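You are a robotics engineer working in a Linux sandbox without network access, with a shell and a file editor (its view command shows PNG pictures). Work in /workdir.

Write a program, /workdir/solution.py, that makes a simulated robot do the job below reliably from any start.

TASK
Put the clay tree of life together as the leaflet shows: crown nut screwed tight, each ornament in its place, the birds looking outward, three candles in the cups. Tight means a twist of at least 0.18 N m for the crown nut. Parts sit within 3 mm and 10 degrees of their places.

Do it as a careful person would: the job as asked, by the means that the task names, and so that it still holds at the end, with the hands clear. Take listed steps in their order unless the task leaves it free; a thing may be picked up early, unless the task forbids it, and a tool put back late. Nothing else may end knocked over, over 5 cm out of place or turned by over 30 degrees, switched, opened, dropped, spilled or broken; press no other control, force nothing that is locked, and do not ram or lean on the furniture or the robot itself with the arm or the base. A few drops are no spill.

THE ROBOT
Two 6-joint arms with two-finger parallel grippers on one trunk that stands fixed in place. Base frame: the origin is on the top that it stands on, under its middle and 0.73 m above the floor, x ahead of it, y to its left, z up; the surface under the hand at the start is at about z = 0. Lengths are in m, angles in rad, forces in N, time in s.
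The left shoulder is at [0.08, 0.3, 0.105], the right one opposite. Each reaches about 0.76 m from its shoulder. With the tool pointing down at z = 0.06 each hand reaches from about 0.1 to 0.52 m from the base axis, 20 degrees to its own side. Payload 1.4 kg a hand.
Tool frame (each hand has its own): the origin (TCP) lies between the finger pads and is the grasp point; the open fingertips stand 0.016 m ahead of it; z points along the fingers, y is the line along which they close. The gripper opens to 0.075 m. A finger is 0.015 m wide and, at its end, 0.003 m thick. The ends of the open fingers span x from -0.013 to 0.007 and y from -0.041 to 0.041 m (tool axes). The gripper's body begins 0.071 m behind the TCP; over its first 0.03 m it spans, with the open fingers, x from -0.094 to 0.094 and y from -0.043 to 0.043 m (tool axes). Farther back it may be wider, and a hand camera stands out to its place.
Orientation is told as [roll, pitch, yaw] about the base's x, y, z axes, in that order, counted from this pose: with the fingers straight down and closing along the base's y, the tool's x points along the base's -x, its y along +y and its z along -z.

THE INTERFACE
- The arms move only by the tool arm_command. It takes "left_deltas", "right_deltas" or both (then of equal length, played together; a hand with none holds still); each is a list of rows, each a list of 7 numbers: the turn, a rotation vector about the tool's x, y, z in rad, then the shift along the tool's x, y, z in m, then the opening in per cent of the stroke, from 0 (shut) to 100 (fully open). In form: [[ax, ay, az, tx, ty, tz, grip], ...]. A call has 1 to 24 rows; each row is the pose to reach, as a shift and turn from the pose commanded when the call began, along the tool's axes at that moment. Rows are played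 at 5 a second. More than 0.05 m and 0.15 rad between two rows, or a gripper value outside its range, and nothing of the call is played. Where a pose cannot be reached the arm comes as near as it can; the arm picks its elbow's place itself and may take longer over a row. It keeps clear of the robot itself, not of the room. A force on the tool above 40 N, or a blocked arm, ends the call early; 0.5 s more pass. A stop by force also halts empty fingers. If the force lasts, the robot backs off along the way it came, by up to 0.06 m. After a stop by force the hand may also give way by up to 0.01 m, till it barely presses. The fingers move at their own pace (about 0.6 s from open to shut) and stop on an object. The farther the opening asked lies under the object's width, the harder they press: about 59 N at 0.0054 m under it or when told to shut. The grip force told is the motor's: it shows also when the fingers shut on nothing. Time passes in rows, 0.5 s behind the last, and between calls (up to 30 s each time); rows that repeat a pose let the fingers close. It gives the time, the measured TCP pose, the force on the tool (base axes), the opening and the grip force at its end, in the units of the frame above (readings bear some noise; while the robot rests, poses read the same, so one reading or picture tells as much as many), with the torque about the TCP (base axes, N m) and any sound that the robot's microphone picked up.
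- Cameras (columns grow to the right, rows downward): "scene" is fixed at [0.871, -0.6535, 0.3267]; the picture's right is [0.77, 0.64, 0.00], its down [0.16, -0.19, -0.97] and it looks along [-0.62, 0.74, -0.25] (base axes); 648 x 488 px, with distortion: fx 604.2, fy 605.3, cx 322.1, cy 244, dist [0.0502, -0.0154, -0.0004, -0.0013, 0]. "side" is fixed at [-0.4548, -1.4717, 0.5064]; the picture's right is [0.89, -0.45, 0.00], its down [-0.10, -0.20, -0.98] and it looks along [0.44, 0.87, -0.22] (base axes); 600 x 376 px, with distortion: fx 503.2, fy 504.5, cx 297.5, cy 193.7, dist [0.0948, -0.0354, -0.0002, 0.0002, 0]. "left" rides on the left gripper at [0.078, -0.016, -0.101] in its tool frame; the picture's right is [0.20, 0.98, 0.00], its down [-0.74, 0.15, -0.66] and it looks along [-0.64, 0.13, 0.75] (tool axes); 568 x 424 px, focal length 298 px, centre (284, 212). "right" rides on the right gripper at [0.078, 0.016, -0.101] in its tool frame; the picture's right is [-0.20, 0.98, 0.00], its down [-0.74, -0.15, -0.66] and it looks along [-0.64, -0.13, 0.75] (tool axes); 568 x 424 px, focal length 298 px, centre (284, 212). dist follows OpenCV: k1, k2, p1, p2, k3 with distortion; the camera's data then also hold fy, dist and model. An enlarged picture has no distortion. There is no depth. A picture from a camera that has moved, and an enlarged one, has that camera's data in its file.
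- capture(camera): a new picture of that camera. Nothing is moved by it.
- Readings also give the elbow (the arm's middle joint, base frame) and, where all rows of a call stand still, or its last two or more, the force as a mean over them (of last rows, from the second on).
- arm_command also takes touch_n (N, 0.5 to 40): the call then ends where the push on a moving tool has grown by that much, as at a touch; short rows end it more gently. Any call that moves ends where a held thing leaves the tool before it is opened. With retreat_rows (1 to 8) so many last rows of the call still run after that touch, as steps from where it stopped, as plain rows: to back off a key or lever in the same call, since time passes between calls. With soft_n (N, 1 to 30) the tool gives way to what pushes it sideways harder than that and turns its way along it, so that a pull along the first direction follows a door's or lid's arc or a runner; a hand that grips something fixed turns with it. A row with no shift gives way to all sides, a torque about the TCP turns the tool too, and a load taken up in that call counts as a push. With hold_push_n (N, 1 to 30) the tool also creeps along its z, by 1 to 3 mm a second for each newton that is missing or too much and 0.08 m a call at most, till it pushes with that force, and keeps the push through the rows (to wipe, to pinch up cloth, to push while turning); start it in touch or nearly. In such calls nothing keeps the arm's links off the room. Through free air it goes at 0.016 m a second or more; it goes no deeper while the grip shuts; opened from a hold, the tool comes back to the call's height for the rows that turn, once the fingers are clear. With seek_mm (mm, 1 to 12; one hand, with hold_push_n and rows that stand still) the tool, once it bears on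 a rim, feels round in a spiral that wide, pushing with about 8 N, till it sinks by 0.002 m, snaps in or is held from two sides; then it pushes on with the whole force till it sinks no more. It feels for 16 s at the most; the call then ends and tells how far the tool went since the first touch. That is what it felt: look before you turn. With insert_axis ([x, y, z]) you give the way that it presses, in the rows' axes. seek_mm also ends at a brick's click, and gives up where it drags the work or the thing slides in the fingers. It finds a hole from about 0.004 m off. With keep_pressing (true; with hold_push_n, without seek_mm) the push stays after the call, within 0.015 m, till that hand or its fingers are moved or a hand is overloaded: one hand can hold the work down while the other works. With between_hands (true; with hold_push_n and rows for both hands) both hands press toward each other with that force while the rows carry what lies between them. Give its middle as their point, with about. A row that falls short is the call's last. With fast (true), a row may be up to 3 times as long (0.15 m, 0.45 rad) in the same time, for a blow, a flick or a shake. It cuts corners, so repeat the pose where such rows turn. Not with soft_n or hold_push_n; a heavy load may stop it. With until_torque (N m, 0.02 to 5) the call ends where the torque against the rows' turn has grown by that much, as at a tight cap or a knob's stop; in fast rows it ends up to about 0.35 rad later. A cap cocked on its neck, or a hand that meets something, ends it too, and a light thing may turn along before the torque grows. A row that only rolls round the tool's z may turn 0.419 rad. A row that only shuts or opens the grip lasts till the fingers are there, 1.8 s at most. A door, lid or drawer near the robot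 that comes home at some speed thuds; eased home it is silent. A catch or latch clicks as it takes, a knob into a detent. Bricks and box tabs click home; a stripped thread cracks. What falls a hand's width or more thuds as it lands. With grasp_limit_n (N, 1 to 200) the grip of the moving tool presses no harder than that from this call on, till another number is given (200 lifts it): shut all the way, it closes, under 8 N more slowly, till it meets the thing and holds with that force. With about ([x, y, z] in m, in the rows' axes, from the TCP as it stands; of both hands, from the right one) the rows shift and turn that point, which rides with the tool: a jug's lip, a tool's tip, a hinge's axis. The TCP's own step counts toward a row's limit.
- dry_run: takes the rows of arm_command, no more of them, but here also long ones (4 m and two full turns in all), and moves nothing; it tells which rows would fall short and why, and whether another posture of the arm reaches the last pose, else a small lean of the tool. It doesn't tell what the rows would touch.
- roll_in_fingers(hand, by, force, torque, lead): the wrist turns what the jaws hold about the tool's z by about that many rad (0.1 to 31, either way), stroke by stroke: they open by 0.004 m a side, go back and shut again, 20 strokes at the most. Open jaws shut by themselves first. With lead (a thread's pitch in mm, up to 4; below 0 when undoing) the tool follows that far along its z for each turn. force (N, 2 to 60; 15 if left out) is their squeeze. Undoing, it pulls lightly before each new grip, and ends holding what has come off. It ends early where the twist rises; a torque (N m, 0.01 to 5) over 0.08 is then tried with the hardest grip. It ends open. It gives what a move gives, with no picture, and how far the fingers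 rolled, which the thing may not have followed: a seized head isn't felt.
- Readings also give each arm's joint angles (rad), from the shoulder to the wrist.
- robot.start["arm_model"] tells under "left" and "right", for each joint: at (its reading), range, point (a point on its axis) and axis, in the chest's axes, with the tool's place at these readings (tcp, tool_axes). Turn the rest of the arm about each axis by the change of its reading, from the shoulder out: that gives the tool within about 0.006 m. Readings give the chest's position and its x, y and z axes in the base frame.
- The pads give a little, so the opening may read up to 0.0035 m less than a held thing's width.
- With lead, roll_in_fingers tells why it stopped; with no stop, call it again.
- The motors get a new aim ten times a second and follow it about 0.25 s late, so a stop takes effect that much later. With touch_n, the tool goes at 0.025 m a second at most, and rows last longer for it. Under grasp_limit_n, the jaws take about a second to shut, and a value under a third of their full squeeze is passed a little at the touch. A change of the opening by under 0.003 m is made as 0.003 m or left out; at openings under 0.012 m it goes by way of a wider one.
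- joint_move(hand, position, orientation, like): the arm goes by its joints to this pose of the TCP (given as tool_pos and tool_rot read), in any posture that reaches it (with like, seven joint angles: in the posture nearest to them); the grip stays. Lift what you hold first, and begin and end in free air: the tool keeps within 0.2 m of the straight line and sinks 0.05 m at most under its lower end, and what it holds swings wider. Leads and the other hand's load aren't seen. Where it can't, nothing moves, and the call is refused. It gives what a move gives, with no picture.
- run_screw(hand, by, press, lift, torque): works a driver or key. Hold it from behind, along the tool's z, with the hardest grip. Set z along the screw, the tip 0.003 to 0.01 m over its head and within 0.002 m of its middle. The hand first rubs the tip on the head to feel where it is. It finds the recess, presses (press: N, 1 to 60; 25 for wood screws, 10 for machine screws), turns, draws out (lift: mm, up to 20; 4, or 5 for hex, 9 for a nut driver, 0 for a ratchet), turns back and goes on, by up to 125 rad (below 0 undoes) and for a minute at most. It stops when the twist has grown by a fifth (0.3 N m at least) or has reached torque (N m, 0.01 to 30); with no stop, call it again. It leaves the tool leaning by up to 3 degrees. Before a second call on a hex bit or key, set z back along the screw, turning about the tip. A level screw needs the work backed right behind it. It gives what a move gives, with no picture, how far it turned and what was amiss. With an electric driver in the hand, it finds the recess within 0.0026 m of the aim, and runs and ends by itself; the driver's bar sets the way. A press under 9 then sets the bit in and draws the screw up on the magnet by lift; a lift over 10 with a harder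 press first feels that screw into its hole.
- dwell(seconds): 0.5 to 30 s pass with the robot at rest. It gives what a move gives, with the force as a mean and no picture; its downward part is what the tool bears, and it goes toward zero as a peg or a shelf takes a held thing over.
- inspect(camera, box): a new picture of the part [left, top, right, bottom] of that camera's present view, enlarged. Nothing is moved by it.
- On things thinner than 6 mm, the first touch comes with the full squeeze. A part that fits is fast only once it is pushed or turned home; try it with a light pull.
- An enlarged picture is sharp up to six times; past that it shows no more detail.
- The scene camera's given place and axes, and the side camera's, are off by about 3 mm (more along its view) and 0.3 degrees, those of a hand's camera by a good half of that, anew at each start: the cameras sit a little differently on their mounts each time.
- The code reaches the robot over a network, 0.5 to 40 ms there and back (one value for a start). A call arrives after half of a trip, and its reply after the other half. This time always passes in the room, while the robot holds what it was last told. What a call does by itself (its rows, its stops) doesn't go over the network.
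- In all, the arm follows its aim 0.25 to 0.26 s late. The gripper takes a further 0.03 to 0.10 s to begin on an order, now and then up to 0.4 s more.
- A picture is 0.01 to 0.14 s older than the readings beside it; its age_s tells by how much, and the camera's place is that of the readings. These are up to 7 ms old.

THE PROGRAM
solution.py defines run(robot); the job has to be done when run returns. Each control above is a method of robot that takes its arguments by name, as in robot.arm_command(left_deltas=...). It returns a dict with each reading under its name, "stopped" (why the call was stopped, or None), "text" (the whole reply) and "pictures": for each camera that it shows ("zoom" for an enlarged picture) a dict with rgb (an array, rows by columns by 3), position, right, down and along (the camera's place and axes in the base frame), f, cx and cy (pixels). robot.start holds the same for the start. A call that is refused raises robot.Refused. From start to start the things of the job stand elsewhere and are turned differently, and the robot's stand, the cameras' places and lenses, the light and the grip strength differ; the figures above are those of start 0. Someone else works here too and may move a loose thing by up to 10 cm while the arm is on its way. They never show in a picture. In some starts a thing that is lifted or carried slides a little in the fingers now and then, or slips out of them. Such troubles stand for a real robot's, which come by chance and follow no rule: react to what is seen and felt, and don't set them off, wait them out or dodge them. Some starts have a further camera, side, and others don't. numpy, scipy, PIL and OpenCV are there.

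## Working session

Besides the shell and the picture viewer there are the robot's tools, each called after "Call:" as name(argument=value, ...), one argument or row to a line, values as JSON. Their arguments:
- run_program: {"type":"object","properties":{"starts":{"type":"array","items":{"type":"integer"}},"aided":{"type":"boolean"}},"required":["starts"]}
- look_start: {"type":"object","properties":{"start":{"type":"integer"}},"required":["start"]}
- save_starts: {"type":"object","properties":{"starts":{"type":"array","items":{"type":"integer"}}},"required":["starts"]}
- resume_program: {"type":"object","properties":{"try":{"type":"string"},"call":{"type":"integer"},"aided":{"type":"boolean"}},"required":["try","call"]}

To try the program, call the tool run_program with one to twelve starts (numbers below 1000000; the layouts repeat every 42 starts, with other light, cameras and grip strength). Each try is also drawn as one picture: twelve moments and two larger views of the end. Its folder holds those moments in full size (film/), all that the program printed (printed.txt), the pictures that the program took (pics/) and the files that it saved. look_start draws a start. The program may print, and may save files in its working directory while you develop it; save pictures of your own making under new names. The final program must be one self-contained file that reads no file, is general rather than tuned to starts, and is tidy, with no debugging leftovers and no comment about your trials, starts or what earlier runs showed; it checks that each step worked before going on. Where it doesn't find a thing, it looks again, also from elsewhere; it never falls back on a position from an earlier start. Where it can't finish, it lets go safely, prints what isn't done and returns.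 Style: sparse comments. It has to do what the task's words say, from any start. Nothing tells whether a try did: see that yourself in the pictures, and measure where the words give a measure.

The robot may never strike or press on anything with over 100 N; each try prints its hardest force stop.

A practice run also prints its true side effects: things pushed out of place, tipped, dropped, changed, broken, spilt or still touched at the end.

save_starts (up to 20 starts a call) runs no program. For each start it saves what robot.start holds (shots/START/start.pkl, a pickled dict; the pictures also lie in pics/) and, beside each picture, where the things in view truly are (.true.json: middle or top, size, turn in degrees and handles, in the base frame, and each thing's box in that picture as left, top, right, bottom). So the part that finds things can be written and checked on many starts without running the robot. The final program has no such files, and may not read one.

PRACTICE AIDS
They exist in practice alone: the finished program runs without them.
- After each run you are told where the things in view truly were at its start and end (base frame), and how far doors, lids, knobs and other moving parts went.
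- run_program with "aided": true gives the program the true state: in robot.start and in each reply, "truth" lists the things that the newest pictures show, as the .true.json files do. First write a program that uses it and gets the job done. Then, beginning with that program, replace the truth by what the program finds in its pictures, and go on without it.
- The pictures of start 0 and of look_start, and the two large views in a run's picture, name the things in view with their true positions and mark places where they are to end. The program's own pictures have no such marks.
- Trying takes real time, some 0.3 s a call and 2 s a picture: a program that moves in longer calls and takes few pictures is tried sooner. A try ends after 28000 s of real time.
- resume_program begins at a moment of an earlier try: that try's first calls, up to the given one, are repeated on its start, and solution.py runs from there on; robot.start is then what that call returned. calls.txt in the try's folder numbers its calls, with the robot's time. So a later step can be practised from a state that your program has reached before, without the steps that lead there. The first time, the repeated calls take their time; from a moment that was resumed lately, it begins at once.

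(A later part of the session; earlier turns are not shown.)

```bash
cd /workdir && cat src/e_arm.py src/f_plan.py
```

```text
# ---------------------------------------------------------------- arms

STROKE = 0.075
FRICTION_LAG = np.array([0.7, 3.0, 2.5, 7.0, 6.5, 6.5]) * 1e-3
# What the readings hide: joint offsets, sag per N m, turn and shift of the camera, turn and shift of the base.
FLAWS = np.r_[np.zeros(7), 1.1e-3, 1.1e-3, [0.012] * 3, np.zeros(12)]
FLAW_SPREAD = np.r_[[0.015] * 3, [0.05] * 3, 1e-5, 4e-4, 4e-4, [4e-3] * 3, [3e-3] * 3, [1.5e-3] * 3, [0.01] * 3, [8e-3] * 3]


def gravity_torques(hand, q):
    T, points, axes = chain(hand, q)
    masses = [(1, 1.4, (points[..., 1, :] + points[..., 2, :]) / 2), (2, 1.0, (points[..., 2, :] + points[..., 3, :]) / 2),
              (3, 0.8, (points[..., 3, :] + points[..., 4, :]) / 2), (5, 0.78, (T @ [-0.033, 0, -0.101, 1])[..., :3])]
    torques = np.zeros(np.shape(q))
    for last, mass, at in masses:
        lever = at[..., None, :] - points
        torques += (np.arange(6) <= last) * 9.81 * mass * (lever[..., 0] * axes[..., 1] - lever[..., 1] * axes[..., 0])
    return torques


class Arm:
    """One arm, moved and read in true joints and poses."""

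    def __init__(self, robot, hand):
        self.robot, self.hand = robot, hand
        self.side = SIDE[hand]
        self.home = np.array([0.35 * self.side, -0.3, 1.5, 1.2, 0, 0])
        self.grip, self.load, self.held = STROKE, None, np.eye(4)
        self.bias, self.sense = np.zeros(6), np.zeros(6)
        self.reply = self.read(robot.start)
        self.aim = forward(hand, self.reading)
        self.wide = View(robot.capture(camera=hand)["pictures"][hand])
        self.told_lens = inv(self.aim) @ self.wide.pose
        self.screen = painted(self.wide, self.fingers(self.aim), 1) >= 0
        self.window = ~grown(np.pad(self.screen[1:-1, 1:-1], 1, constant_values=True), 26)
        self.sightings = []
        self.assume(FLAWS)

    def assume(self, flaws):
        self.flaws = flaws
        self.lens = nudged(np.eye(4), flaws[12:18]) @ self.told_lens
        self.base = nudged(np.eye(4), flaws[18:], BASE[self.hand])

    def read(self, reply):
        R = Rotation.from_euler("xyz", reply[self.hand + "_tool_rot"]).as_matrix() @ DOWN
        self.reading = inverse(self.hand, pose(R, reply[self.hand + "_tool_pos"]))[0]
        self.opening = reply[self.hand + "_grip_width"]
        return reply

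    def hidden(self, q):
        return self.flaws[:6] + self.flaws[6:12] * gravity_torques(self.hand, q)

    @property
    def q(self):
        return self.reading + self.hidden(self.reading)

    @property
    def tool(self):
        return self.forward(self.q)

    def forward(self, q):
        return self.base @ forward(self.hand, q)

    def solve(self, T):
        q, room = inverse(self.hand, inv(self.base) @ T)
        told = q - self.flaws[:6]
        return q, np.minimum(room, np.minimum(told - JOINT_LOW, JOINT_HIGH - told).min(-1))

    def balls(self, q, opening):
        """Middles and radii of the balls that fill links and hand, with a margin for all but the fingers."""
        T, points, axes = chain(self.hand, q)
        hand = hand_balls(self.hand, opening)
        X = np.concatenate([link_balls(points, axes), apply(T, hand[:, :3])], -2)
        return apply(self.base, X), np.r_[LINK_RADII + 0.008, hand[:, 3] + np.clip(hand[:, 3] - 0.005, 0, 0.005)]

    def fingers(self, tool=None):
        tool = self.tool if tool is None else tool
        return [(shape, tool @ pose(None, [0, side * self.opening / 2, 0])) for side, shape in HAND.items()]

    def look(self, around=None, margin=0.0):
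        """A picture, enlarged on the given points if there are any."""
        if around is None:
            view = View(self.robot.capture(camera=self.hand)["pictures"][self.hand])
        else:
            X, size = np.maximum(apply(inv(self.tool @ self.lens), around), [-9, -9, 0.03]), self.wide.size
            uv = np.clip(self.wide.pixels(X), 0, size)
            share = np.clip(((np.ptp(uv, axis=0) + 2 * margin * self.wide.f / X[:, 2].mean()) / size).max(), 1 / 6, 1)
            low = np.clip((uv.min(0) + uv.max(0) - share * size) / 2, 0, (1 - share) * size)
            box = [int(v) for v in np.r_[low, low + share * size]]
            view = View(self.robot.inspect(camera=self.hand, box=box)["pictures"]["zoom"])
        self.reading = inverse(self.hand, view.pose @ inv(self.told_lens))[0]
        view.pose = self.camera(self.reading)
        return view

    def camera(self, reading):
        return self.forward(reading + self.hidden(reading)) @ self.lens

    def has_in_view(self, cameras, X):
        """Which points each camera pose shows from near by, clear of the open hand and of the picture's edges."""
        local = apply(inv(cameras), X)
        at = np.clip(self.wide.pixels(local), 0, self.wide.size - 1).astype(int)
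        return self.window[at[..., 1], at[..., 0]] & (local[..., 2] > 0.1) & (np.linalg.norm(local, axis=-1) < 0.58)

    def jump(self, q):
        """Goes to a posture by the robot's own path, which also sets the command anew."""
        told = q - self.hidden(q)
        self.sense = np.sign(told - self.reading)
        self.aim = forward(self.hand, told)
        angles = Rotation.from_matrix(self.aim[:3, :3] @ DOWN).as_euler("xyz")
        self.read(self.robot.joint_move(hand=self.hand, position=self.aim[:3, 3].tolist(), orientation=angles.tolist(),
                                        like=joints_to_reading(self.hand, told)))
        self.bias = np.zeros(6)

    def send(self, aims, **options):
        """Plays commanded tool poses; tells whether they ran to their end."""
        lead = gap(self.aim, aims[0])
        count = int(max(norm(lead[:3]) / 0.14, norm(lead[3:]) / 0.048)) + 1
        aims = [nudged(self.aim, lead * k / count) for k in range(1, count)] + aims
        for first in range(0, len(aims), 24):
            part = aims[first:first + 24]
            rows = [[*turn_of(D[:3, :3]).tolist(), *D[:3, 3].tolist(), float(np.clip(100 * self.grip / STROKE, 0, 100))]
                    for D in inv(self.aim) @ np.array(part)]
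            self.reply = self.read(self.robot.arm_command(**{self.hand + "_deltas": rows}, **options))
            self.aim = part[-1]
            if self.reply["stopped"]:
                self.aim = forward(self.hand, self.reading + self.bias)
                return False
        return True

    def follow(self, postures, pace=1.0, rest=1, free=True, **options):
        """Goes through postures, ahead of the joints' friction. Only a move that ends in free air shows the sag."""
        corners = np.vstack([self.q, postures])
        path = np.vstack([np.linspace(a, b, int(np.abs(b - a).max() / 0.02) + 1, endpoint=False)
                          for a, b in zip(corners, corners[1:])] + [corners[-1]])
        T = forward(self.hand, path)
        turns = Rotation.from_matrix(T[1:, :3, :3] @ np.swapaxes(T[:-1, :3, :3], 1, 2)).magnitude()
        effort = np.max([np.linalg.norm(np.diff(T[:, :3, 3], axis=0), axis=1) / 0.042, turns / 0.118,
                         np.abs(np.diff(path, axis=0)).max(1) / 0.16], 0)
        done = np.r_[0, np.cumsum(effort / pace + 1e-9)]
        for count in itertools.count(1):
            steps = np.minimum(1, np.minimum(np.arange(1, count + 1) * 0.6, np.arange(count, 0, -1) * 0.4))
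            if steps.sum() >= done[-1]:
                break
        rows = np.array([np.interp(np.cumsum(steps) / steps.sum() * done[-1], done, joint) for joint in path.T]).T
        rows -= self.hidden(rows - self.flaws[:6])
        aims, anchor = [], self.reading
        for q in rows:
            moved = ((q - anchor) * self.sense > 0) | (np.abs(q - anchor) > 0.3 * FRICTION_LAG)
            self.sense, anchor = np.where(moved, np.sign(q - anchor), self.sense), np.where(moved, q, anchor)
            aims.append(forward(self.hand, np.clip(anchor + self.bias + FRICTION_LAG * self.sense, JOINT_LOW, JOINT_HIGH)))
        whole = self.send(aims + aims[-1:] * rest, **options)
        if whole and free:
            self.bias += 0.7 * np.clip(anchor - self.reading, -0.05, 0.05)
        return whole

    def line(self, T, pace=0.5, about=None, **options):
        """Goes straight to a tool pose; about is a point of the tool that is to move straight."""
        start, about = self.tool, np.zeros(3) if about is None else about
        x = np.r_[gap(start, T)[:3], apply(T, about) - apply(start, about)]
        count = int(max(norm(x[:3]) / 0.05, norm(x[3:]) / 0.008)) + 1
        poses = np.array([nudged(start, x * k / count, apply(start, about)) for k in range(1, count + 1)])
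        return self.follow(np.clip(self.solve(poses)[0], JOINT_LOW, JOINT_HIGH), pace, **options)

    def settle(self, T, tolerance, about=None, tries=3):
        about = np.zeros(3) if about is None else about
        for _ in range(tries):
            if norm(apply(T, about) - apply(self.tool, about)) < tolerance and norm(gap(self.tool, T)[:3]) < 0.03:
                break
            if not self.line(T, 0.4, about):
                return False
        return True

    def jaws(self, opening, squeeze=None, rows=1):
        self.grip = min(opening, STROKE)
        self.send([self.aim] * rows, **({} if squeeze is None else {"grasp_limit_n": squeeze}))


def calibrate(arm, foot, movable):
    """Finds the arm's flaws from its sightings (joint readings, the foot's pose in the camera's frame, weights, and where
    the foot stood, None if where it is now). Returns the foot's pose, which may shift only if it is movable, and the
    worst of the sightings' misses, in standard deviations."""
    readings, seen, weights, stood = zip(*arm.sightings)
    readings, middle = np.array(readings), pose(None, foot.kind.centre)
    torques, seen = gravity_torques(arm.hand, readings), np.array(seen) @ middle
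    whitening = np.swapaxes(np.linalg.cholesky(inv(inv(weights) + inv(information(2.5e-3, 6e-4)))), 1, 2)
    spread = np.r_[FLAW_SPREAD, np.array([0.3, 0.05, 0.05]) * (1 if movable else 1e-4)]

    def placed(x):
        return nudged(foot.pose, np.r_[0, 0, x[24:], 0])

    def misses(y):
        x = y * spread
        arm.assume(FLAWS + x[:24])
        found = arm.forward(readings + arm.flaws[:6] + arm.flaws[6:12] * torques) @ arm.lens @ seen
        true = np.array([placed(x) if T is None else T for T in stood]) @ middle
        off = np.c_[Rotation.from_matrix((found @ inv(true))[:, :3, :3]).as_rotvec(), (found - true)[:, :3, 3]]
        off = (whitening @ off[..., None])[..., 0]
        return np.r_[(off / (1 + (off ** 2).sum(1, keepdims=True) / 40) ** 0.25).ravel(), y]

    y = least_squares(misses, np.r_[(arm.flaws - FLAWS) / FLAW_SPREAD, 0, 0, 0], max_nfev=15).x
    worst = np.linalg.norm(misses(y)[:-len(y)].reshape(-1, 6), axis=1).max()
    return placed(y * spread), worst


# ---------------------------------------------------------------- planning

BACK = 0.045
SLACK = 0.015
JOINT_EFFORT = np.array([1.5, 1.5, 1.2, 0.7, 0.7, 0.5])


class Limb:
    """An arm in some postures, as an obstacle."""
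    colour = None

    def __init__(self, arm, postures, margin):
        X, radii = arm.balls(np.array(postures), arm.opening)
        keep = (radii > 0.008) | (np.arange(len(radii)) % 3 == 0)
        self.middles, self.radii = X[:, keep].reshape(-1, 3), np.tile(radii[keep] + margin, len(X))
        self.points = np.vstack([self.middles - 0.09, self.middles + 0.09])

    def field(self, X):
        return np.concatenate([(cdist(x, self.middles) - self.radii).min(1) for x in np.array_split(X, len(X) // 4000 + 1)])


class Unseen:
    """The room that unknown things might fill: under a floor, and beyond the fence round the kit or else far ahead."""
    name, colour, points = "unseen", None, np.array([[-2, -2, 0], [2, 2, 0.3]])

    def __init__(self):
        self.floor, self.fence = -1.0, None

    def beyond(self, X):
        return (X[..., :2] @ self.fence[:, :2].T + self.fence[:, 2]).max(-1)

    def field(self, X):
        z = X[:, 2]
        far = 0.87 * (0.43 - X[:, 0]) + 0.5 * z if self.fence is None else 0.8 * z + 0.6 * (0.06 - self.beyond(X))
        return np.minimum(np.maximum(far, z - 0.29), z - self.floor)


def clearance(arm, Q, opening, things, load=None):
    """How far links, hand and load (a kind, its pose in the tool's frame) keep from things, table and upper arm."""
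    X, radii = arm.balls(Q, opening)
    body = slice(len(LINK_RADII) - 2, len(LINK_RADII) + 19)
    own = (np.linalg.norm(X[:, body, None] - X[:, None, :3], axis=-1) - radii[body, None] - radii[:3]).min((1, 2))
    least = np.min([distances(things, X, radii), 2.5 * (X[..., 2] - radii).min(1) + 0.001, own], 0)
    if load is not None:
        X = apply(arm.forward(Q) @ load[1], load[0].balls)
        least = np.min([least, distances(things, X, 0.002), X[..., 2].min(1)], 0)
    return least


def stations(arm, holds, poses, rise, things, wanted=None):
    """For each hold and each pose of a part, the cost of taking it there and lifting it by rise, or the reverse."""
    grasps, widths, _ = map(np.array, zip(*holds))
    tools = poses[None] @ grasps[:, None]
    stops = [tools, tools @ pose(None, -BACK * EZ), shifted(tools, rise * EZ)]
    Q, room = arm.solve(np.array(stops))
    room = room.min(0)
    ok = (room > 0.01) & (np.abs(Q - Q[0]).max((0, -1)) < 1.0)
    if wanted is not None:
        ok &= wanted[:, None]
    clear = np.zeros(ok.shape)
    for width in np.unique(widths):
        pick = np.nonzero(ok & (widths == width)[:, None])
        least = np.full(len(pick[0]), 0.04)
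        for stop, share, opening in ((0, 1, SLACK), (1, 0.45, SLACK), (1, 1, SLACK), (2, 0.4, 0), (2, 1, 0)):
            live = least > 0.0005
            if live.any():
                q = (1 - share) * Q[0][pick][live] + share * Q[stop][pick][live]
                least[live] = np.minimum(least[live], clearance(arm, q, width + opening, things))
        clear[pick] = least
    reach = np.linalg.norm(tools[..., :2, 3] - arm.base[:2, 3], axis=-1)
    cost = 0.04 / np.maximum(room, 0.01) + 0.005 / np.maximum(clear, 5e-4) + 0.15 * np.abs(Q[0, ..., 4]) + 0.04 * Q[0, ..., 5] ** 2
    return np.where(clear > 0.0005, cost + 3 * np.maximum(reach - 0.42, 0), np.inf)


def find_path(arm, goal, opening, things, load, rng):
    """Postures that lead to the goal at a safe distance from everything, or None."""
    ends = np.array([arm.q, goal])
    tips, tight = arm.forward(ends)[:, :3, 3], clearance(arm, ends, opening, things, load)

    def free(Q):
        away = cdist(arm.forward(Q)[:, :3, 3], tips)
        need = np.minimum((np.minimum(0.6 * tight, tight) - 0.001 + 0.18 * away).min(1), 0.022)
        return clearance(arm, Q, opening, things, load) > need

    def passable(a, b):
        Q = np.linspace(a, b, int(norm((b - a) * JOINT_EFFORT) / 0.045) + 3)[1:-1]
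        return free(Q[::4]).all() and free(Q).all()

    if passable(*ends):
        return ends[1:]
    for count, spread in ((60, 0.15), (150, 0.3), (400, 0.6)):
        along = np.clip(rng.uniform(-0.4, 1.4, (count, 1)), 0, 1)
        nodes = ends[0] + along * (ends[1] - ends[0]) + rng.normal(size=(count, 6)) * rng.uniform(0, spread, (count, 1))
        nodes[:, 1] -= rng.uniform(0, 2 * spread + 0.2, count)
        nodes = np.clip(nodes, JOINT_LOW + 0.12, JOINT_HIGH - 0.12)
        nodes = np.vstack([ends, nodes[free(nodes) & (arm.solve(arm.forward(nodes))[1] > 0.03)]])
        lengths = cdist(nodes * JOINT_EFFORT, nodes * JOINT_EFFORT) + 0.1
        tried = np.zeros(lengths.shape, bool)
        for _ in range(2 * count):
            far, before = dijkstra(lengths, indices=1, return_predecessors=True)
            if far[0] > 1e3:
                break
            way = [0]
            while way[-1] != 1:
                way.append(before[way[-1]])
            for a, b in zip(way, way[1:]):
                if not tried[a, b] and not passable(nodes[a], nodes[b]):
                    lengths[a, b] = lengths[b, a] = 1e6
                    break
                tried[a, b] = True
            else:
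                return nodes[way[1:]]
    return None
```

```bash
cd /workdir && cat src/g_eyes.py
```

```text
# ---------------------------------------------------------------- moving about and looking

WIDE, NARROW = (12, 8, 5, 3, 2, 1), (6, 4, 2, 1, 0.6)
LOOKOUTS = [(0.22, 0.08), (0.42, 0.1), (0.32, 0.34), (0.2, 0.5), (0.42, 0.4), (0.15, 0.2)]


class Trouble(Exception):
    """A step did not go as planned."""


class NoWay(Trouble):
    """No safe move was found, and nothing has moved."""


class Table:
    """The arms and the things on the table, as far as they are known. Shades only keep the arms away."""

    def __init__(self, robot):
        self.robot = robot
        self.rng = np.random.default_rng(1)
        self.kinds = make_kinds()
        self.kit = []
        self.arms = [Arm(robot, hand) for hand in HANDS]
        self.foot = Thing(self.kinds["foot"], pose(spin(2, -np.pi / 2), [0.3, 0, 0]))
        self.things, self.fixtures, self.shades, self.unseen = [self.foot], [], [], Thing(Unseen())
        self.glances, self.lost_at = [], self.foot.centre

    def other(self, arm):
        return self.arms[arm is self.arms[0]]

    def fixed(self):
        mounts = [Thing(self.kinds["arm mount"], arm.base @ pose(None, BASE[arm.hand])) for arm in self.arms]
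        return mounts + [Thing(self.kinds["pole"])] + self.fixtures

    def standing(self, *without):
        return self.fixed() + [t for t in self.things if not any(t.carried_by(w) for w in without)]

    def obstacles(self, *without):
        return self.standing(*without) + self.shades + [self.unseen]

    def neighbour(self, arm, postures=None, margin=0.015):
        other = self.other(arm)
        return [Thing(Limb(other, [other.q] if postures is None else postures, margin))]

    @contextmanager
    def wary(self, floor):
        """Keeps the arms above what may stand anywhere."""
        before, self.unseen.kind.floor = self.unseen.kind.floor, floor
        try:
            yield
        finally:
            self.unseen.kind.floor = before

    def move(self, thing, T):
        change = T @ inv(thing.pose)
        for t in self.things:
            if t.carried_by(thing):
                t.pose = change @ t.pose
                t.pose[:3, :3] = turn(turn_of(t.pose[:3, :3]))

    def forget(self, thing):
        self.lost_at = thing.centre * [1, 1, 0]
        self.things = [t for t in self.things if t is self.foot or not t.carried_by(thing)]

    def follow_up(self, arm, whole):
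        """After a move: the load has gone along, unless it has left the fingers."""
        if arm.load:
            thing = arm.load
            self.move(thing, arm.tool @ arm.held)
            if not whole:
                arm.jaws(0, rows=5)
            if arm.opening < 0.001:
                arm.load = None
                self.forget(thing)
                raise Trouble(f"the {thing.kind.name} left the fingers")
        if not whole:
            raise Trouble("the arm was stopped")

    def travel(self, arm, q, may_clear=True):
        """Moves an arm to a posture; the other arm goes home first if it is in the way and may be sent."""
        load, opening = arm.load and (arm.load.kind, arm.held), arm.opening if arm.load else arm.grip
        if may_clear and distances(self.neighbour(arm, margin=0.05), *arm.balls(np.linspace(arm.q, q, 8), opening)).min() < 0.02:
            self.park(self.other(arm))
        path = find_path(arm, q, opening, self.obstacles(arm.load) + self.neighbour(arm), load, self.rng)
        if path is not None:
            self.follow_up(arm, arm.follow(path, rest=2))
        elif may_clear:
            self.park(self.other(arm))
            self.travel(arm, q, False)
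        else:
            raise NoWay("no free way for the arm")

    def park(self, arm):
        if np.abs(arm.q - arm.home).max() > 0.1:
            self.travel(arm, arm.home, False)

    def visit(self, arm, q, opening=STROKE, may_clear=True):
        """Takes an empty hand to a posture and opens it as soon as there is room; tells whether there was a way."""
        if clearance(arm, arm.q[None], opening, self.standing())[0] > 0.005:
            arm.grip = opening
        try:
            self.travel(arm, q, may_clear)
        except NoWay:
            return False
        if arm.grip != opening:
            arm.jaws(opening)
        return True

    def viewpoints(self, arm, target, near, far, without=(), steep=(25, 90), beside=None, count=4000):
        """Postures in which the camera has the target in plain view, and the directions it looks along.
        The other arm is taken to be at home unless its postures are given."""
        rng, out = self.rng, target - BASE[arm.hand]
        slope = np.arcsin(rng.uniform(*np.sin(np.radians(steep)), count))
        R = spin(2, rng.normal(np.arctan2(out[1], out[0]), 1.2, count)) @ spin(1, np.pi / 2 + slope)
        R = R @ spin(2, rng.normal(np.pi / 2, 1.0, count))
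        eyes = target - R[..., 2] * rng.uniform(near, far, (count, 1))
        Q, room = arm.solve(pose(R @ spin(0, -rng.uniform(0.2, 0.35, count)), eyes) @ inv(arm.lens))
        Q, eyes = Q[room > 0.1][:count // 8], eyes[room > 0.1][:count // 8]
        if not len(Q):
            return Q, eyes
        beside = [self.other(arm).home] if beside is None else beside
        rays = unit(eyes - target)
        sight = target + rays[:, None] * np.geomspace(0.012, 0.85 * np.linalg.norm(eyes - target, axis=1), 24).T[..., None]
        links = arm.balls(Q, STROKE)[0][:, :len(LINK_RADII) - 3]
        ok = np.linalg.norm(sight[:, :, None] - links[:, None], axis=-1).min((1, 2)) > 0.07
        ok &= distances(self.standing(*without) + self.neighbour(arm, beside[:1], -0.004), sight, 0.0) > 0.005
        ok &= clearance(arm, Q, STROKE, self.obstacles() + self.neighbour(arm, beside)) > 0.025
        return Q[ok], -rays[ok]

    def look(self, arm, around=None, margin=0.0):
        view = arm.look(around, margin)
        view.hands = [o for a in self.arms for shape, T in a.fingers() for o in outlines(view, shape, T)]
        return view

    def around(self, point, radius, without=None):
        """Shapes and poses of the parts and racks near a point."""
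        things = self.things + [t for t in self.fixtures if "rack" in t.kind.name]
        return [(t.kind.shape, t.pose) for t in things if t is not without and norm(t.centre - point) < t.kind.radius + radius]

    def fit(self, views, thing, belief, reaches):
        if thing.kind.round:
            belief, axis = belief.copy(), thing.pose[:3, 2]
            belief[:3, :3] = inv(inv(belief[:3, :3]) + 0.05 * np.outer(axis, axis))
        return Fit(views, thing.kind, thing.pose, belief, self.around(thing.centre, thing.kind.radius + 0.08, thing), reaches)

    # ------------------------------------------------------------ the foot, and the arms' flaws

    def glance(self, arm, point):
        """A wide picture of a point from above, as far as the arm can get one."""
        Q, rays = self.viewpoints(arm, point, 0.28, 0.55, self.things, (45, 90))
        if len(Q):
            self.visit(arm, Q[np.argmin(np.linalg.norm((Q - arm.q) * JOINT_EFFORT, axis=1) + 3 * rays[:, 2])])
        return self.look(arm)

    def spot_foot(self, arm, view):
        """Looks straight at the foot if the picture shows it, and takes its pose from there."""
        foot, before, fits = self.foot, self.foot.pose, []
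        score, spot = find_disc(view)
        if score < 0.2 or spot[1] * arm.side < -0.15:
            return False
        if not arm.has_in_view(view.pose, foot.kind.balls + spot).all():
            spot = find_disc(self.glance(arm, spot))[1]
        view = self.look(arm, foot.kind.points + spot, 0.02)
        for yaw in heading(before) + np.radians(np.arange(-75, 91, 15)):
            self.move(foot, pose(spin(2, yaw), spot))
            fits.append(self.fit([view], foot, information([0.05, 0.05, 0.3], [0.015, 0.015, 0.002]), WIDE))
        best = max(fits, key=lambda fit: fit.score)
        found = foot.kind.like(levelled(best.pose, foot.kind.centre / 4), before)
        moved = best.score > 0.5 and np.abs(apply(found, foot.kind.points) - apply(before, foot.kind.points)).max() > 0.004
        self.move(foot, found if moved else before)
        return best.score > 0.5

    def find_foot(self):
        """Looks for the foot where it was, then along the table."""
        arms = sorted((arm for arm in self.arms if not arm.load), key=lambda arm: norm(BASE[arm.hand] - self.foot.centre))
        spots = [(arm, self.foot.centre * [1, 1, 0]) for arm in arms]
        spots += [(arm, np.array([x, y * arm.side, 0])) for x, y in LOOKOUTS for arm in arms]
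        with self.wary(0.155):
            if not any(self.spot_foot(arm, self.glance(arm, spot)) for arm, spot in spots * 2):
                raise Trouble("the foot is not to be found")

    def learn(self, arm, movable, count):
        """Learns the arm's flaws by looking at the foot from many sides; tells whether the sightings agree."""
        foot, visited, wanted = self.foot, [], len(arm.sightings) + count
        self.park(self.other(arm))
        for _ in range(2 * count + 1):
            Q = np.vstack([self.viewpoints(arm, foot.centre, 0.2, far, [foot], (20, 90))[0] for far in (0.3, 0.45, 0.7)])
            if len(arm.sightings) == wanted or not len(Q):
                break
            distance = np.linalg.norm((arm.forward(Q) @ arm.lens)[:, :3, 3] - foot.centre, axis=1)
            tips = arm.forward(Q)[:, :3, 3]
            merit = -4 * distance - 0.15 * np.linalg.norm((Q - arm.q) * JOINT_EFFORT, axis=1)
            merit -= 1.0 * ((tips[:, 2] < 0.18) & (np.linalg.norm((tips - foot.centre)[:, :2], axis=1) < 0.16))
            if visited:
                merit += cdist(Q * [2, 1, 1, 1.3, 1.3, 0.6], np.array(visited) * [2, 1, 1, 1.3, 1.3, 0.6]).min(1)
            visited.append(Q[np.argmax(merit)])
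            if self.visit(arm, visited[-1]):
                view = self.look(arm, foot.points, 0.01 if len(arm.sightings) > 1 else 0.05)
                fit = self.fit([view], foot, information(0.12, 0.04), (35, 25, 16, 10, 6, 4, 2, 1))
                if fit.score < 0.25:
                    return False
                if fit.score > 0.45:
                    arm.sightings.append([arm.reading, inv(view.pose) @ fit.pose, fit.weights, None])
                    stand, worst = calibrate(arm, foot, movable)
                    if worst > 6:
                        return False
                    self.move(foot, stand)
        return len(arm.sightings) >= 4

    def learn_both(self, count):
        """Both arms learn from the foot; they start afresh if it has not stood still meanwhile."""
        for _ in range(4):
            near, far = sorted(self.arms, key=lambda arm: norm(BASE[arm.hand] - self.foot.centre))
            before = [(arm.flaws, len(arm.sightings)) for arm in self.arms]
            if self.learn(near, True, count) and self.learn(far, False, count) and self.learn(near, False, 1):
                for sighting in near.sightings + far.sightings:
                    sighting[3] = self.foot.pose if sighting[3] is None else sighting[3]
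                return
            for arm, (flaws, kept) in zip(self.arms, before):
                arm.assume(flaws)
                del arm.sightings[kept:]
            self.find_foot()
        raise Trouble("the foot could not be seen well enough")

    # ------------------------------------------------------------ searching

    def patches(self, arm, view, shrink, point, without=None):
        screens = arm.fingers() + [(t.kind.shape, t.pose) for t in self.fixtures if t.kind.name == "leaflet"]
        view.slack = 0.0015
        return find_patches(view, self.around(point, 2, without), screens, shrink, view.scale(point))

    def close_up(self, arm, points, kinds, without=None):
        """The patches that might be one of the kinds, in an enlarged picture of these points."""
        view, middle = self.look(arm, points, 0.022), (points.min(0) + points.max(0)) / 2
        reach = (0.5 * np.ptp(points, axis=0).max() + 0.015) * view.scale(middle)
        return [p for p in self.patches(arm, view, 4, middle, without)
                if any(p.might_be(k) for k in kinds) and norm(p.middle - view.project(middle)) < reach][:4]

    def identify(self, arm, patch, kinds):
        """Adds the thing that a patch of a wide picture shows, if it is of one of the kinds."""
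        rays = patch.view.direction(patch.pixels)
        points = patch.view.pose[:3, 3] + rays * norm(patch.point - patch.view.pose[:3, 3])
        others = self.around(patch.point, 0.2)
        found = [(*recognise([p], [k for k in kinds if p.might_be(k)], others), p) for p in self.close_up(arm, points, kinds)]
        for score, kind, T, patch in sorted(found, key=lambda f: -f[0]):
            if score > 0.55 and np.mean(distances(self.things, apply(T, kind.balls)[:, None], 0.0) < 0.001) < 0.1:
                self.things.append(Thing(kind, kind.settled(T), patch))
                return

    def confirm(self, arm, thing):
        """Holds a second view against the first. A thing that it does not bear out is forgotten."""
        first, others = thing.glimpse, self.around(thing.centre, 0.2, thing)
        kinds = [k for k in self.missing(True) if first.might_be(k)]
        found = [recognise([first, second], [k for k in kinds if second.might_be(k)], others)
                 for second in self.close_up(arm, thing.points, [thing.kind], thing)]
        score, kind, T = max(found, key=lambda f: f[0], default=(0, None, None))
        if score > 0.6:
            thing.kind, thing.pose, thing.glimpse = kind, kind.settled(T), None
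        else:
            self.things.remove(thing)

    def missing(self, sure=False):
        """The kinds of which the table has too few."""
        found = [t.kind for t in self.things if not (sure and t.glimpse)]
        return [kind for kind in dict.fromkeys(self.kit) if found.count(kind) < self.kit.count(kind)]

    @staticmethod
    def shows(arm, cameras, X, before):
        """Which points the cameras show from above, and from another direction than before."""
        rays = unit(X - cameras[..., None, :3, 3])
        return arm.has_in_view(cameras, X) & (rays[..., 2] < -0.55) & ((rays * before).sum(-1) < 0.93)

    def next_view(self, X, worth, before):
        """Sends an arm where most of the points' worth is in view. Points that no arm gets to see lose worth."""
        best = (0, None, None)
        for arm in self.arms:
            chance = worth ** 2 * (np.linalg.norm(X - BASE[arm.hand], axis=1) < 0.66) + 1e-12
            for k in self.rng.choice(len(X), 3, p=chance / chance.sum()):
                Q = self.viewpoints(arm, X[k], 0.22, 0.5, self.things, (35, 90), count=2000)[0][:80]
                if not len(Q):
                    worth[k] *= 0.6
                    continue
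                gain = self.shows(arm, arm.forward(Q) @ arm.lens, X, before) @ worth
                gain = gain / (2.5 + np.linalg.norm((Q - arm.q) * JOINT_EFFORT, axis=1))
                best = max(best, (gain.max(), arm, Q[np.argmax(gain)]), key=lambda b: b[0])
        return best[1] if best[1] and self.visit(*best[1:]) else None

    def search(self, near, spread):
        """Looks over the table, beginning round a point, till every part of the kit is seen from two sides."""
        cells = np.mgrid[0.0:0.68:0.03, -0.75:0.68:0.03, 0.015:0.02].reshape(3, -1).T
        cells = cells[distances([t for t in self.fixed() if "rack" not in t.kind.name], cells[:, None], 0.0) > 0.006]
        worth, leads = 1 / (1 + (np.linalg.norm(cells - near, axis=1) / spread) ** 3), np.zeros(len(cells))
        for _ in range(45):
            if not self.missing(True):
                break
            unsure = [t for t in self.things if t.glimpse]
            X = np.vstack([cells] + [t.centre for t in unsure])
            before = np.vstack([0 * cells] + [t.glimpse.view.direction(t.glimpse.middle) for t in unsure])
            worth /= worth.max()
            wanted = (worth + leads) * (1 if self.missing() else 0.001)
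            wanted, start = np.r_[wanted, np.full(len(unsure), 10.0)], wanted + 1e-15
            arm = self.next_view(X, wanted, before)
            fade = wanted[:len(cells)] / start
            if arm:
                view = self.look(arm)
                self.glances.append((arm, arm.reading, view))
                shown = self.shows(arm, view.pose, X, before)
                sight = X[:, None] + np.linspace(0.03, 0.5, 16)[:, None] * (view.pose[:3, 3] - X[:, None])
                fade *= np.where(shown, np.where(distances(self.things + self.fixtures, sight, 0.0) > 0.008, 0.03, 0.4), 1)[:len(cells)]
            worth, leads = worth * fade, leads * fade * 0.8
            if arm:
                for k, thing in enumerate(unsure, len(cells)):
                    if shown[k] and distances([t for t in self.things if t is not thing], sight[k:k + 1], 0.0)[0] > 0.008:
                        self.confirm(arm, thing)
                for point in self.scan(arm, view, cells):
                    leads[np.argmin(np.linalg.norm(cells - point, axis=1))] = 6
        self.things = [t for t in self.things if not t.glimpse or t.kind in self.missing(True)]

    def scan(self, arm, view, cells):
        """Identifies what is new in a wide picture; returns the places of patches at its edges."""
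        leads = []
        for patch in self.patches(arm, view, 1, view.pose[:3, 3] * [1, 1, 0]):
            kinds = [k for k in self.missing(True) if patch.might_be(k)]
            known = distances(self.things, patch.point[None, None], 0.0)[0] < 0.001
            if kinds and not known and np.linalg.norm(cells - patch.point, axis=1).min() < 0.04:
                if self.shows(arm, view.pose, patch.point[None], 0)[0]:
                    self.identify(arm, patch, kinds)
                else:
                    leads.append(patch.point)
        return leads

    def find_fixtures(self):
        """Finds the leaflet and the racks in the wide pictures taken so far."""
        for arm, reading, view in self.glances:
            view.pose = arm.camera(reading)
        views, masks, self.fixtures = [g[2] for g in self.glances], [g[0].screen for g in self.glances], []
        for name, least in (("leaflet", 0.15), ("pin rack", 0.55), ("candle rack", 0.55)):
            kind = self.kinds[name]
            (x0, y0, _), (x1, y1, top) = kind.points.min(0), kind.points.max(0)
            near, far, low = (0.4, 0.15, 0.002) if name == "leaflet" else (0.1, x1, top)
            corners = np.array([(x0, y0, low), (x0, y1, low), (far, y1, top), (far, y0, top)])
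            spots = np.mgrid[near:0.66:0.009, -0.7:0.6:0.009, 0:1].reshape(3, -1).T
            spots = spots[distances([self.foot] + self.fixtures, spots[:, None] + corners / 2 - [0, 0, 0.003], 0.0) > 0.005]
            score, T = find_board(views, masks, corners, pose(np.tile(np.eye(3), (len(spots), 1, 1)), spots))
            if score > least:
                self.fixtures.append(Thing(kind, T))

    def fence_in(self):
        self.unseen.kind.fence = ConvexHull(np.vstack([t.points for t in self.standing()])[:, :2]).equations

    def survey(self):
        """Finds the foot, learns the arms by it, then finds the fixtures and the parts."""
        with self.wary(0.155):
            for (x, y), arm in itertools.product(LOOKOUTS[2::-1], self.arms):
                view = self.glance(arm, np.array([x, y * arm.side, 0]))
                self.glances.append((arm, arm.reading, view))
            self.move(self.foot, pose(self.foot.pose[:3, :3], max((find_disc(g[2]) for g in self.glances), key=lambda f: f[0])[1]))
        self.find_foot()
        with self.wary(0.085):
            self.learn_both(6)
            self.find_fixtures()
            self.search(self.foot.centre, 0.45)
        self.find_fixtures()
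        self.fence_in()
```

```bash
cd /workdir && cat src/h_hands.py
```

```text
# ---------------------------------------------------------------- taking, placing and turning

PITCH = 0.001
STEP = 5 * DEG


class Place:
    """Where a part is to sit, on the table or in its host's frame, and how deep it goes in or on.
    Above and below are its neighbours on the trunk; way is how a part was last brought to it."""

    def __init__(self, name, kind, seat, on=None, depth=0.0):
        self.name, self.kind, self.seat, self.on, self.depth = name, kind, seat, on, depth
        self.rise = max(depth + 0.012, 0.025)
        self.part = self.above = self.below = self.way = None

    @property
    def marks(self):
        """The parts by which it is found in a picture, the best first."""
        return [p.part for p in (self.on, self.below) if p and p.part]

    @property
    def pose(self):
        return self.seat if self.on is None else (self.on.part or self.on).pose @ self.seat

    @property
    def askew(self):
        return 0.0 if self.kind.round else wrap(heading(self.part.pose) - heading(self.pose))

    def ways(self):
        """The poses in which the part may be brought, and what each costs. A bird can be turned once it sits."""
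        if self.on is None or len(self.kind.copies) > 1:
            return self.pose @ self.kind.copies, 0.0
        yaws = np.radians(np.arange(-180, 180, 15))
        return self.pose @ pose(spin(2, yaws)), 0.6 * (yaws != 0) + 0.1 * np.abs(yaws)


class Hands(Table):
    """The single acts of the job. Each checks its outcome and raises Trouble if that is amiss."""
    failures = 0

    def costs(self, arm, holds, poses, rise, things, wanted=None):
        return stations(arm, holds, poses, rise, things + self.neighbour(arm, [self.other(arm).home]), wanted)

    def rise_for(self, thing):
        """How far a thing has to be lifted to come free."""
        rises = np.array([0.025, 0.04, 0.06, 0.085, 0.115])
        return rises[np.argmax(distances(self.standing(thing), thing.balls + rises[:, None, None] * EZ, 0.0) > 0.006)]

    def bear(self, arm, goal, height, pace=0.3, tolerance=None, **options):
        """Moves the load straight to this height over a pose; returns by how much it stays above that."""
        T = shifted(arm.load.kind.like(goal, arm.load.pose), height * EZ) @ inv(arm.held)
        self.follow_up(arm, arm.line(T, pace, arm.held[:3, 3], **options))
        if tolerance:
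            self.follow_up(arm, arm.settle(T, tolerance, arm.held[:3, 3]))
        return arm.load.pose[2, 3] - goal[2, 3] - height

    def locate(self, views, thing, reaches):
        """Corrects the pose of a thing that is at rest; returns how far it was off."""
        fit, before = self.fit(views, thing, information([0.03, 0.03, 0.1], [0.008, 0.008, 0.0025]), reaches), thing.centre
        if fit.score < 0.4:
            if thing.host is None:
                self.forget(thing)
            raise Trouble(f"the {thing.kind.name} is not where it was")
        self.move(thing, fit.pose)
        return norm(thing.centre - before)

    def let_go(self, arm, opening):
        arm.load = None
        arm.jaws(opening)
        arm.line(arm.tool @ pose(None, -BACK * EZ))

    @contextmanager
    def hand_at(self, arm, thing, grasp, width):
        """Brings the open fingers round a thing and yields the tool's pose; unless they take it, they then back off."""
        planned, back = thing.pose, pose(None, -BACK * EZ)

        def goal():
            return thing.kind.like(thing.pose, planned) @ grasp

        self.park(self.other(arm))
        if not self.visit(arm, arm.solve(goal() @ back)[0], width + SLACK):
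            raise NoWay(f"no free way to the {thing.kind.name}")
        first = self.look(arm, thing.points, 0.015)
        if self.locate([first], thing, WIDE) > 0.012:
            raise Trouble(f"the {thing.kind.name} has moved")
        self.follow_up(arm, arm.settle(goal() @ back, 0.003))
        try:
            self.follow_up(arm, arm.line(goal()))
            first.slack = 0.0005
            self.locate([first, self.look(arm, thing.points, 0.008)], thing, NARROW)
            self.follow_up(arm, arm.settle(goal(), 0.0015))
            yield goal()
        finally:
            if not arm.load:
                self.let_go(arm, width + SLACK)

    @staticmethod
    def pinch(arm, width, squeeze):
        arm.jaws(0, squeeze)
        if not max(width - 0.006, 0.001) < arm.opening < width + 0.006:
            raise Trouble("the fingers did not close as they should")

    def take(self, arm, thing, grasp, width):
        rise = self.rise_for(thing)
        with self.hand_at(arm, thing, grasp, width) as goal:
            self.pinch(arm, width, thing.kind.squeeze)
            arm.load, arm.held = thing, inv(goal) @ thing.pose
            arm.held[[0, 2], 3] = (inv(arm.tool) @ thing.pose)[[0, 2], 3]
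        self.follow_up(arm, True)
        self.bear(arm, thing.pose, rise, 0.5)
        self.look_at_load(arm)

    def fit_load(self, arm, views, reaches):
        """Finds how the load sits in the fingers; returns how far its lower end was off."""
        thing, tool = arm.load, arm.tool
        belief = information([0.05, 0.12, 0.05], [0.003, 0.002, 0.003], tool[:3, :3], thing.centre - tool[:3, 3])
        fit, before = self.fit(views, thing, belief, reaches), thing.pose[:3, 3]
        if fit.score < 0.35:
            raise Trouble(f"the {thing.kind.name} does not show in the fingers")
        self.move(thing, fit.pose)
        arm.held = inv(tool) @ thing.pose
        return norm(thing.pose[:3, 3] - before)

    def look_at_load(self, arm):
        self.fit_load(arm, [self.look(arm, arm.load.points, 0.01)], WIDE[1:])

    def holding_costs(self, arm, poses, rise):
        return self.costs(arm, [Hold(inv(arm.held), arm.opening, 0)], poses, rise, self.obstacles(arm.load))[0]

    def bring(self, arm, place):
        """Carries the load to over a place; returns its pose there in the place's frame."""
        ways, extra = place.ways()
        cost = self.holding_costs(arm, ways, place.rise) + extra
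        if np.isinf(cost.min()):
            raise NoWay(f"the {place.kind.name} is not held so that it can be put down there")
        way = ways[np.argmin(cost)]
        self.travel(arm, arm.solve(shifted(way, place.rise * EZ) @ inv(arm.held))[0])
        return inv(place.pose) @ way

    def set_down(self, arm, place):
        thing = arm.load
        goal = place.pose @ self.bring(arm, place)
        with suppress(Trouble):
            self.look_at_load(arm)
        self.bear(arm, goal, 0.007, tolerance=0.002)
        self.bear(arm, goal, -0.003, 0.2, free=False, rest=2)
        self.move(thing, thing.kind.settled(shifted(thing.kind.like(goal, thing.pose), -TOPPLE * EZ)))
        self.let_go(arm, arm.opening + SLACK)
        self.locate([self.look(arm, thing.points, 0.02)], thing, WIDE)
        self.move(thing, thing.kind.settled(thing.pose))

    # ------------------------------------------------------------ on the tree

    def post(self, arm, point, postures, without):
        """Sends the other arm to where it sees a point from the side; returns the arms that watch."""
        eye, own = self.other(arm), point - (arm.forward(postures[0]) @ arm.lens)[:3, 3]
        for far, steep in ((0.45, (8, 40)), (0.65, (5, 70))):
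            Q, rays = self.viewpoints(eye, point, 0.17, far, [without], steep, postures, 6000)
            if len(Q):
                across = np.abs(np.cross(unit(rays * [1, 1, 0]), unit(own * [1, 1, 0]))[:, 2])
                cost = 3 * np.linalg.norm((eye.forward(Q) @ eye.lens)[:, :3, 3] - point, axis=1) - 2 * rays[:, 2]
                cost += 0.3 * np.linalg.norm((Q - eye.q) * JOINT_EFFORT, axis=1) - 4 * np.minimum(across, 0.9)
                if any(self.visit(eye, q, may_clear=False) for q in Q[np.argsort(cost)[:3]]):
                    return [arm, eye]
        self.park(eye)
        return [arm]

    def follow_host(self, views, host):
        """Takes note if the tree has shifted or the host has turned on the trunk."""
        fit = self.fit(views, host, information([0.002, 0.002, 0.06], [0.004, 0.004, 0.001]), WIDE)
        change = gap(host.pose, host.kind.like(fit.pose, host.pose))
        if fit.score > 0.4 and norm(change[3:5]) + host.kind.radius * abs(change[2]) > 0.0025:
            self.move(self.foot, shifted(self.foot.pose, change[3:] * [1, 1, 0]))
            self.move(host, swivelled(host.pose, change[2]))

    def anchored(self, views, marks):
        """Those views that show one of the marks, each with its camera shifted so that it shows where it is known."""
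        found = []
        for view in map(copy.copy, views):
            view.slack = 5e-5
            for mark in marks:
                fit = self.fit([view], mark, information([0.005, 0.005, 0.01], 0.002), NARROW)
                if fit.score > 0.3:
                    view.pose = mark.pose @ inv(mark.kind.like(fit.pose, mark.pose)) @ view.pose
                    found.append(view)
                    break
        return found

    def sight(self, arms, place, thing, whole):
        """Pictures of a part at its place: close up, or with all of its host, which is then followed."""
        host, mouth = place.on.part, apply(place.pose, place.depth * EZ)
        near = thing.points[np.linalg.norm((thing.points - mouth)[:, :2], axis=1) < 0.07]
        points = np.vstack([thing.points, host.points] if whole else [near, mouth + 0.02 * (CORNERS - EZ / 2)])
        views = [self.look(arm, points, 0.01) for arm in arms]
        if whole:
            for view in views:
                view.slack = 0.001
            self.follow_host(views, host)
        return views

    def watch(self, arms, place, whole=False):
        """Measures the first arm's load against its place's host; returns how far it was off."""
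        views = self.anchored(self.sight(arms, place, arms[0].load, whole), place.marks)
        if not views:
            raise Trouble(f"the {place.on.name} is not where it was")
        return self.fit_load(arms[0], views, WIDE[1:] if whole else NARROW)

    def insert(self, arm, place):
        """Sets the load in or on its place under the eyes of both hands."""
        thing = arm.load
        way = place.way = self.bring(arm, place)
        seated, backed = arm.solve(place.pose @ way @ inv(arm.held) @ pose(np.array([np.eye(3)] * 2), [0 * EZ, -BACK * EZ]))[0]
        arms = self.post(arm, apply(place.pose, (place.depth + 0.002) * EZ), [arm.q, (arm.q + seated) / 2, seated, backed], thing)
        self.watch(arms, place, True)
        for attempt in range(4):
            aside = pose(None, np.r_[self.rng.normal(size=2), 0] * 0.0006 * (attempt > 1)) @ way
            for _ in range(4):
                self.bear(arm, place.pose @ aside, place.depth + 0.0035)
                if self.watch(arms, place) < 0.0015:
                    break
            self.bear(arm, place.pose @ aside, place.depth + 0.002, tolerance=0.0008)
            if self.descend(arms, place, aside):
                break
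            self.bear(arm, thing.pose, place.pose[2, 3] + place.depth + 0.005 - thing.pose[2, 3])
        else:
            raise Trouble(f"the {place.name} does not go in")
        self.let_go(arm, arm.opening + SLACK)
        thing.host, place.part = place.on.part, thing
        self.move(thing, place.pose if len(thing.kind.copies) > 1 else place.pose @ way)
        self.verify(arms, place)

    def descend(self, arms, place, way):
        """Goes down by stages, so that a part that meets a rim presses but lightly; tells whether it got home."""
        for sunk in (0.005, 0.017, 0.1):
            height = max(place.depth - sunk, -0.001)
            allowed = 0.003 if height >= 0 else 0.006
            short = self.bear(arms[0], place.pose @ way, height, 0.25 if sunk < 0.1 else 0.4, free=False)
            if sunk == 0.005 or short > allowed:
                self.watch(arms, place)
                if arms[0].load.pose[2, 3] - place.pose[2, 3] - height > allowed:
                    return False
            if height < 0:
                return True

    def sits(self, views, place):
        """Whether the pictures show the part on its seat; its turn is taken from them."""
        thing, kind = place.part, place.kind
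        self.move(thing, pose(spin(2, heading(thing.pose)), place.pose[:3, 3]))
        views = self.anchored(views, place.marks) or views
        fit = self.fit(views, thing, information([0.06, 0.06, 0.15], [0.0015, 0.0015, 0.004]), NARROW)
        good = fit.score > 0.4 and norm(apply(fit.pose, kind.centre) - thing.centre) < 0.003 and fit.pose[2, 2] > np.cos(8 * DEG)
        if good:
            self.move(thing, pose(spin(2, heading(fit.pose)), place.pose[:3, 3]))
        return good, fit

    def verify(self, arms, place):
        if not self.sits(self.sight(arms, place, place.part, True), place)[0]:
            raise Trouble(f"the {place.name} is not seen on its seat")

    def best_stroke(self, thing, starts, turns, sink=0.0):
        """The arm, grasp, width and turn by which a seated part can be turned farthest toward one of the turns.
        The hand may begin at any of the starts, which are counted in steps round the part."""
        kind, best = thing.kind, (-np.inf,)
        yaws, things = pose(spin(2, STEP * np.arange(72))), self.obstacles(thing) + [t for t in self.things if t.host is thing]
        for arm, wanted in itertools.product(self.arms, turns):
            cost = self.costs(arm, kind.holds, shifted(thing.pose, -sink * EZ) @ yaws, sink, things) + self.unease(kind.holds)[:, None]
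            steps = int(np.sign(wanted)) * np.arange(min(np.ceil(abs(wanted) / STEP), 33) + 1, dtype=int)
            worst = np.maximum.accumulate(cost[:, (np.array(starts)[:, None] + steps) % 72], 2)
            done = np.minimum(np.abs(steps) * STEP, abs(wanted))
            merit = np.where(steps != 0, 2 * (done - abs(wanted)) + (done == abs(wanted)) - worst, -np.inf)
            g, start, k = np.unravel_index(np.argmax(merit), merit.shape)
            grasp, width, _ = kind.holds[g]
            best = max(best, (merit.max(), arm, yaws[starts[start]] @ grasp, width, np.sign(wanted) * done[k]), key=lambda b: b[0])
        if len(best) == 1:
            raise NoWay(f"the {kind.name} cannot be turned")
        return best[1:]

    def whim(self, count):
        """Chance costs that lead to other choices after a failure."""
        return self.rng.uniform(0, 0.25 * min(self.failures, 6), count)

    def unease(self, holds):
        return [hold.awkward for hold in holds] + self.whim(len(holds))

    def swivel(self, arm, start, axis, a, b, pace=1.0, **options):
        """Turns the hand from one angle off its start to another, about the upright axis through a point."""
        poses = np.array([swivelled(start, x, axis) for x in np.linspace(a, b, int(abs(b - a) / 0.05) + 2)])
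        self.follow_up(arm, arm.follow(np.clip(arm.solve(poses)[0], JOINT_LOW, JOINT_HIGH), pace, **options))

    def face(self, place):
        """Turns a seated part about its axis toward the heading that it should have."""
        thing, wanted = place.part, -place.askew
        other_way = [wanted - 2 * np.pi * np.sign(wanted)] * bool(abs(wanted) > 1)
        arm, grasp, width, by = self.best_stroke(thing, [0], [wanted] + other_way)
        with self.hand_at(arm, thing, grasp, width) as start:
            by -= wrap(wanted + place.askew)
            self.pinch(arm, width, 15)
            self.swivel(arm, start, thing.pose[:3, 3], 0, by, 0.7, free=False, rest=2)
            self.move(thing, swivelled(thing.pose, gap(start, arm.tool)[2]))
        self.verify([arm], place)

    def follow_crown(self, arms, place):
        """Pictures of the nut, anchored on the part under it. The tree creeps as the nut is turned, and is followed."""
        bough, views = place.below.part, self.sight(arms, place.below, place.part, False)
        for view in views[1:]:
            view.slack = 0.001
        fit = self.fit(views, bough, information([0.005, 0.005, 0.1], [0.003, 0.003, 0.001]), WIDE)
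        if fit.score < 0.3:
            raise Trouble(f"the {place.below.name} is not where it was")
        change = gap(bough.pose, fit.pose)
        self.move(self.foot, shifted(swivelled(self.foot.pose, change[2]), change[3:] * [1, 1, 0]))
        return self.anchored(views, [bough])

    def thread_left(self, arms, place):
        """Measures how far the nut stands above the part under it."""
        nut, home = place.part, place.below.pose[2, 3] + place.below.kind.shape[0].points[:, 2].max()
        fit = self.fit(self.follow_crown(arms, place), nut, information(0.03, [0.001, 0.001, 0.003]), NARROW)
        if fit.score < 0.3:
            raise Trouble("the nut is not seen on its thread")
        left = np.clip(fit.pose[2, 3] - home, 0, 0.007)
        place.seat = shifted(place.seat, (home + left - place.pose[2, 3]) * EZ)
        self.move(nut, shifted(nut.pose, (home + left - nut.pose[2, 3]) * EZ))
        return left

    def nut_dots(self, arm, place):
        """The ten red dots round the nut as a wave in the frame of the part under it: its phase is ten times their turn."""
        for view in self.follow_crown([arm], place):
            frame = pose(place.below.part.pose[:3, :3], [*place.below.part.pose[:2, 3], place.pose[2, 3]])
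            eye = apply(inv(frame), view.pose[:3, 3])
            a, z = np.meshgrid(np.arctan2(eye[1], eye[0]) + np.arange(-36, 36) * DEG, [0.025, 0.026, 0.027])
            rgb = view.sample(view.project(apply(frame, np.stack([0.015 * np.cos(a), 0.015 * np.sin(a), z], -1))))
            return np.mean((1 - rgb[..., 1] / (rgb[..., 0] + 1)) * np.exp(10j * a))
        return 0j

    def tighten(self, place):
        """Runs the nut down in long strokes with a light grip, and the last of the way in short steps."""
        nut, left = place.part, 0.007
        arm, grasp, width, by = self.best_stroke(nut, range(72), [-33 * STEP], 0.008)
        with self.hand_at(arm, nut, grasp, width) as start:
            drop, axis = -by / (2 * np.pi) * PITCH, nut.pose[:3, 3]
            sweep = arm.solve(np.array([swivelled(start, a, axis) for a in np.linspace(0, by, 9)]))[0]
            arms = self.post(arm, nut.centre - 0.012 * EZ, sweep, nut)
            for count in range(int(9 * PITCH / drop)):
                seen = self.thread_left(arms, place)
                if count * drop > 2.5 * PITCH and seen > 5.3 * PITCH:
                    nut.host = place.part = None
                    break
                left = min(seen, left - drop / 2)
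                start, axis = shifted(start, nut.pose[:3, 3] - axis), nut.pose[:3, 3]
                self.follow_up(arm, arm.settle(start, 0.0012, tries=1))
                if left > drop + 0.65 * PITCH:
                    self.pinch(arm, width, 8)
                    self.swivel(arm, shifted(start, -0.003 * EZ), axis, 0, by, free=False)
                elif self.firm_up(arm, place, start, width, by):
                    return
                arm.jaws(width + SLACK)
                self.swivel(arm, start, axis, by, 0)
        raise Trouble("the nut does not get tight")

    def firm_up(self, arm, place, start, width, by):
        """One stroke in short steps with the hardest grip, bearing down so that the foot holds on the table.
        Tells whether the nut has come to a stand on its thread, so that the fingers slip or the tree turns along."""
        axis, angles = place.part.pose[:3, 3], np.linspace(0, by, int(-by / (12 * DEG)) + 2)
        self.pinch(arm, width, 200)
        dots, twist, stands = self.nut_dots(arm, place), 0.0, 0
        try:
            for a, b in zip(angles, angles[1:]):
                self.swivel(arm, shifted(start, -0.006 * EZ), axis, a, b, 0.6, free=False)
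                torque = arm.reply[arm.hand + "_wrist_torque"][2]
                before, dots, twist = dots, self.nut_dots(arm, place), max(twist, torque)
                clear = min(abs(before), abs(dots)) > 0.03
                stands += abs(np.angle(dots / before)) / 10 < 0.4 * (a - b) if clear else torque > 0.3
                if stands >= (2 if twist > 0.28 else 4):
                    return True
            return False
        finally:
            arm.line(arm.tool, free=False)
```

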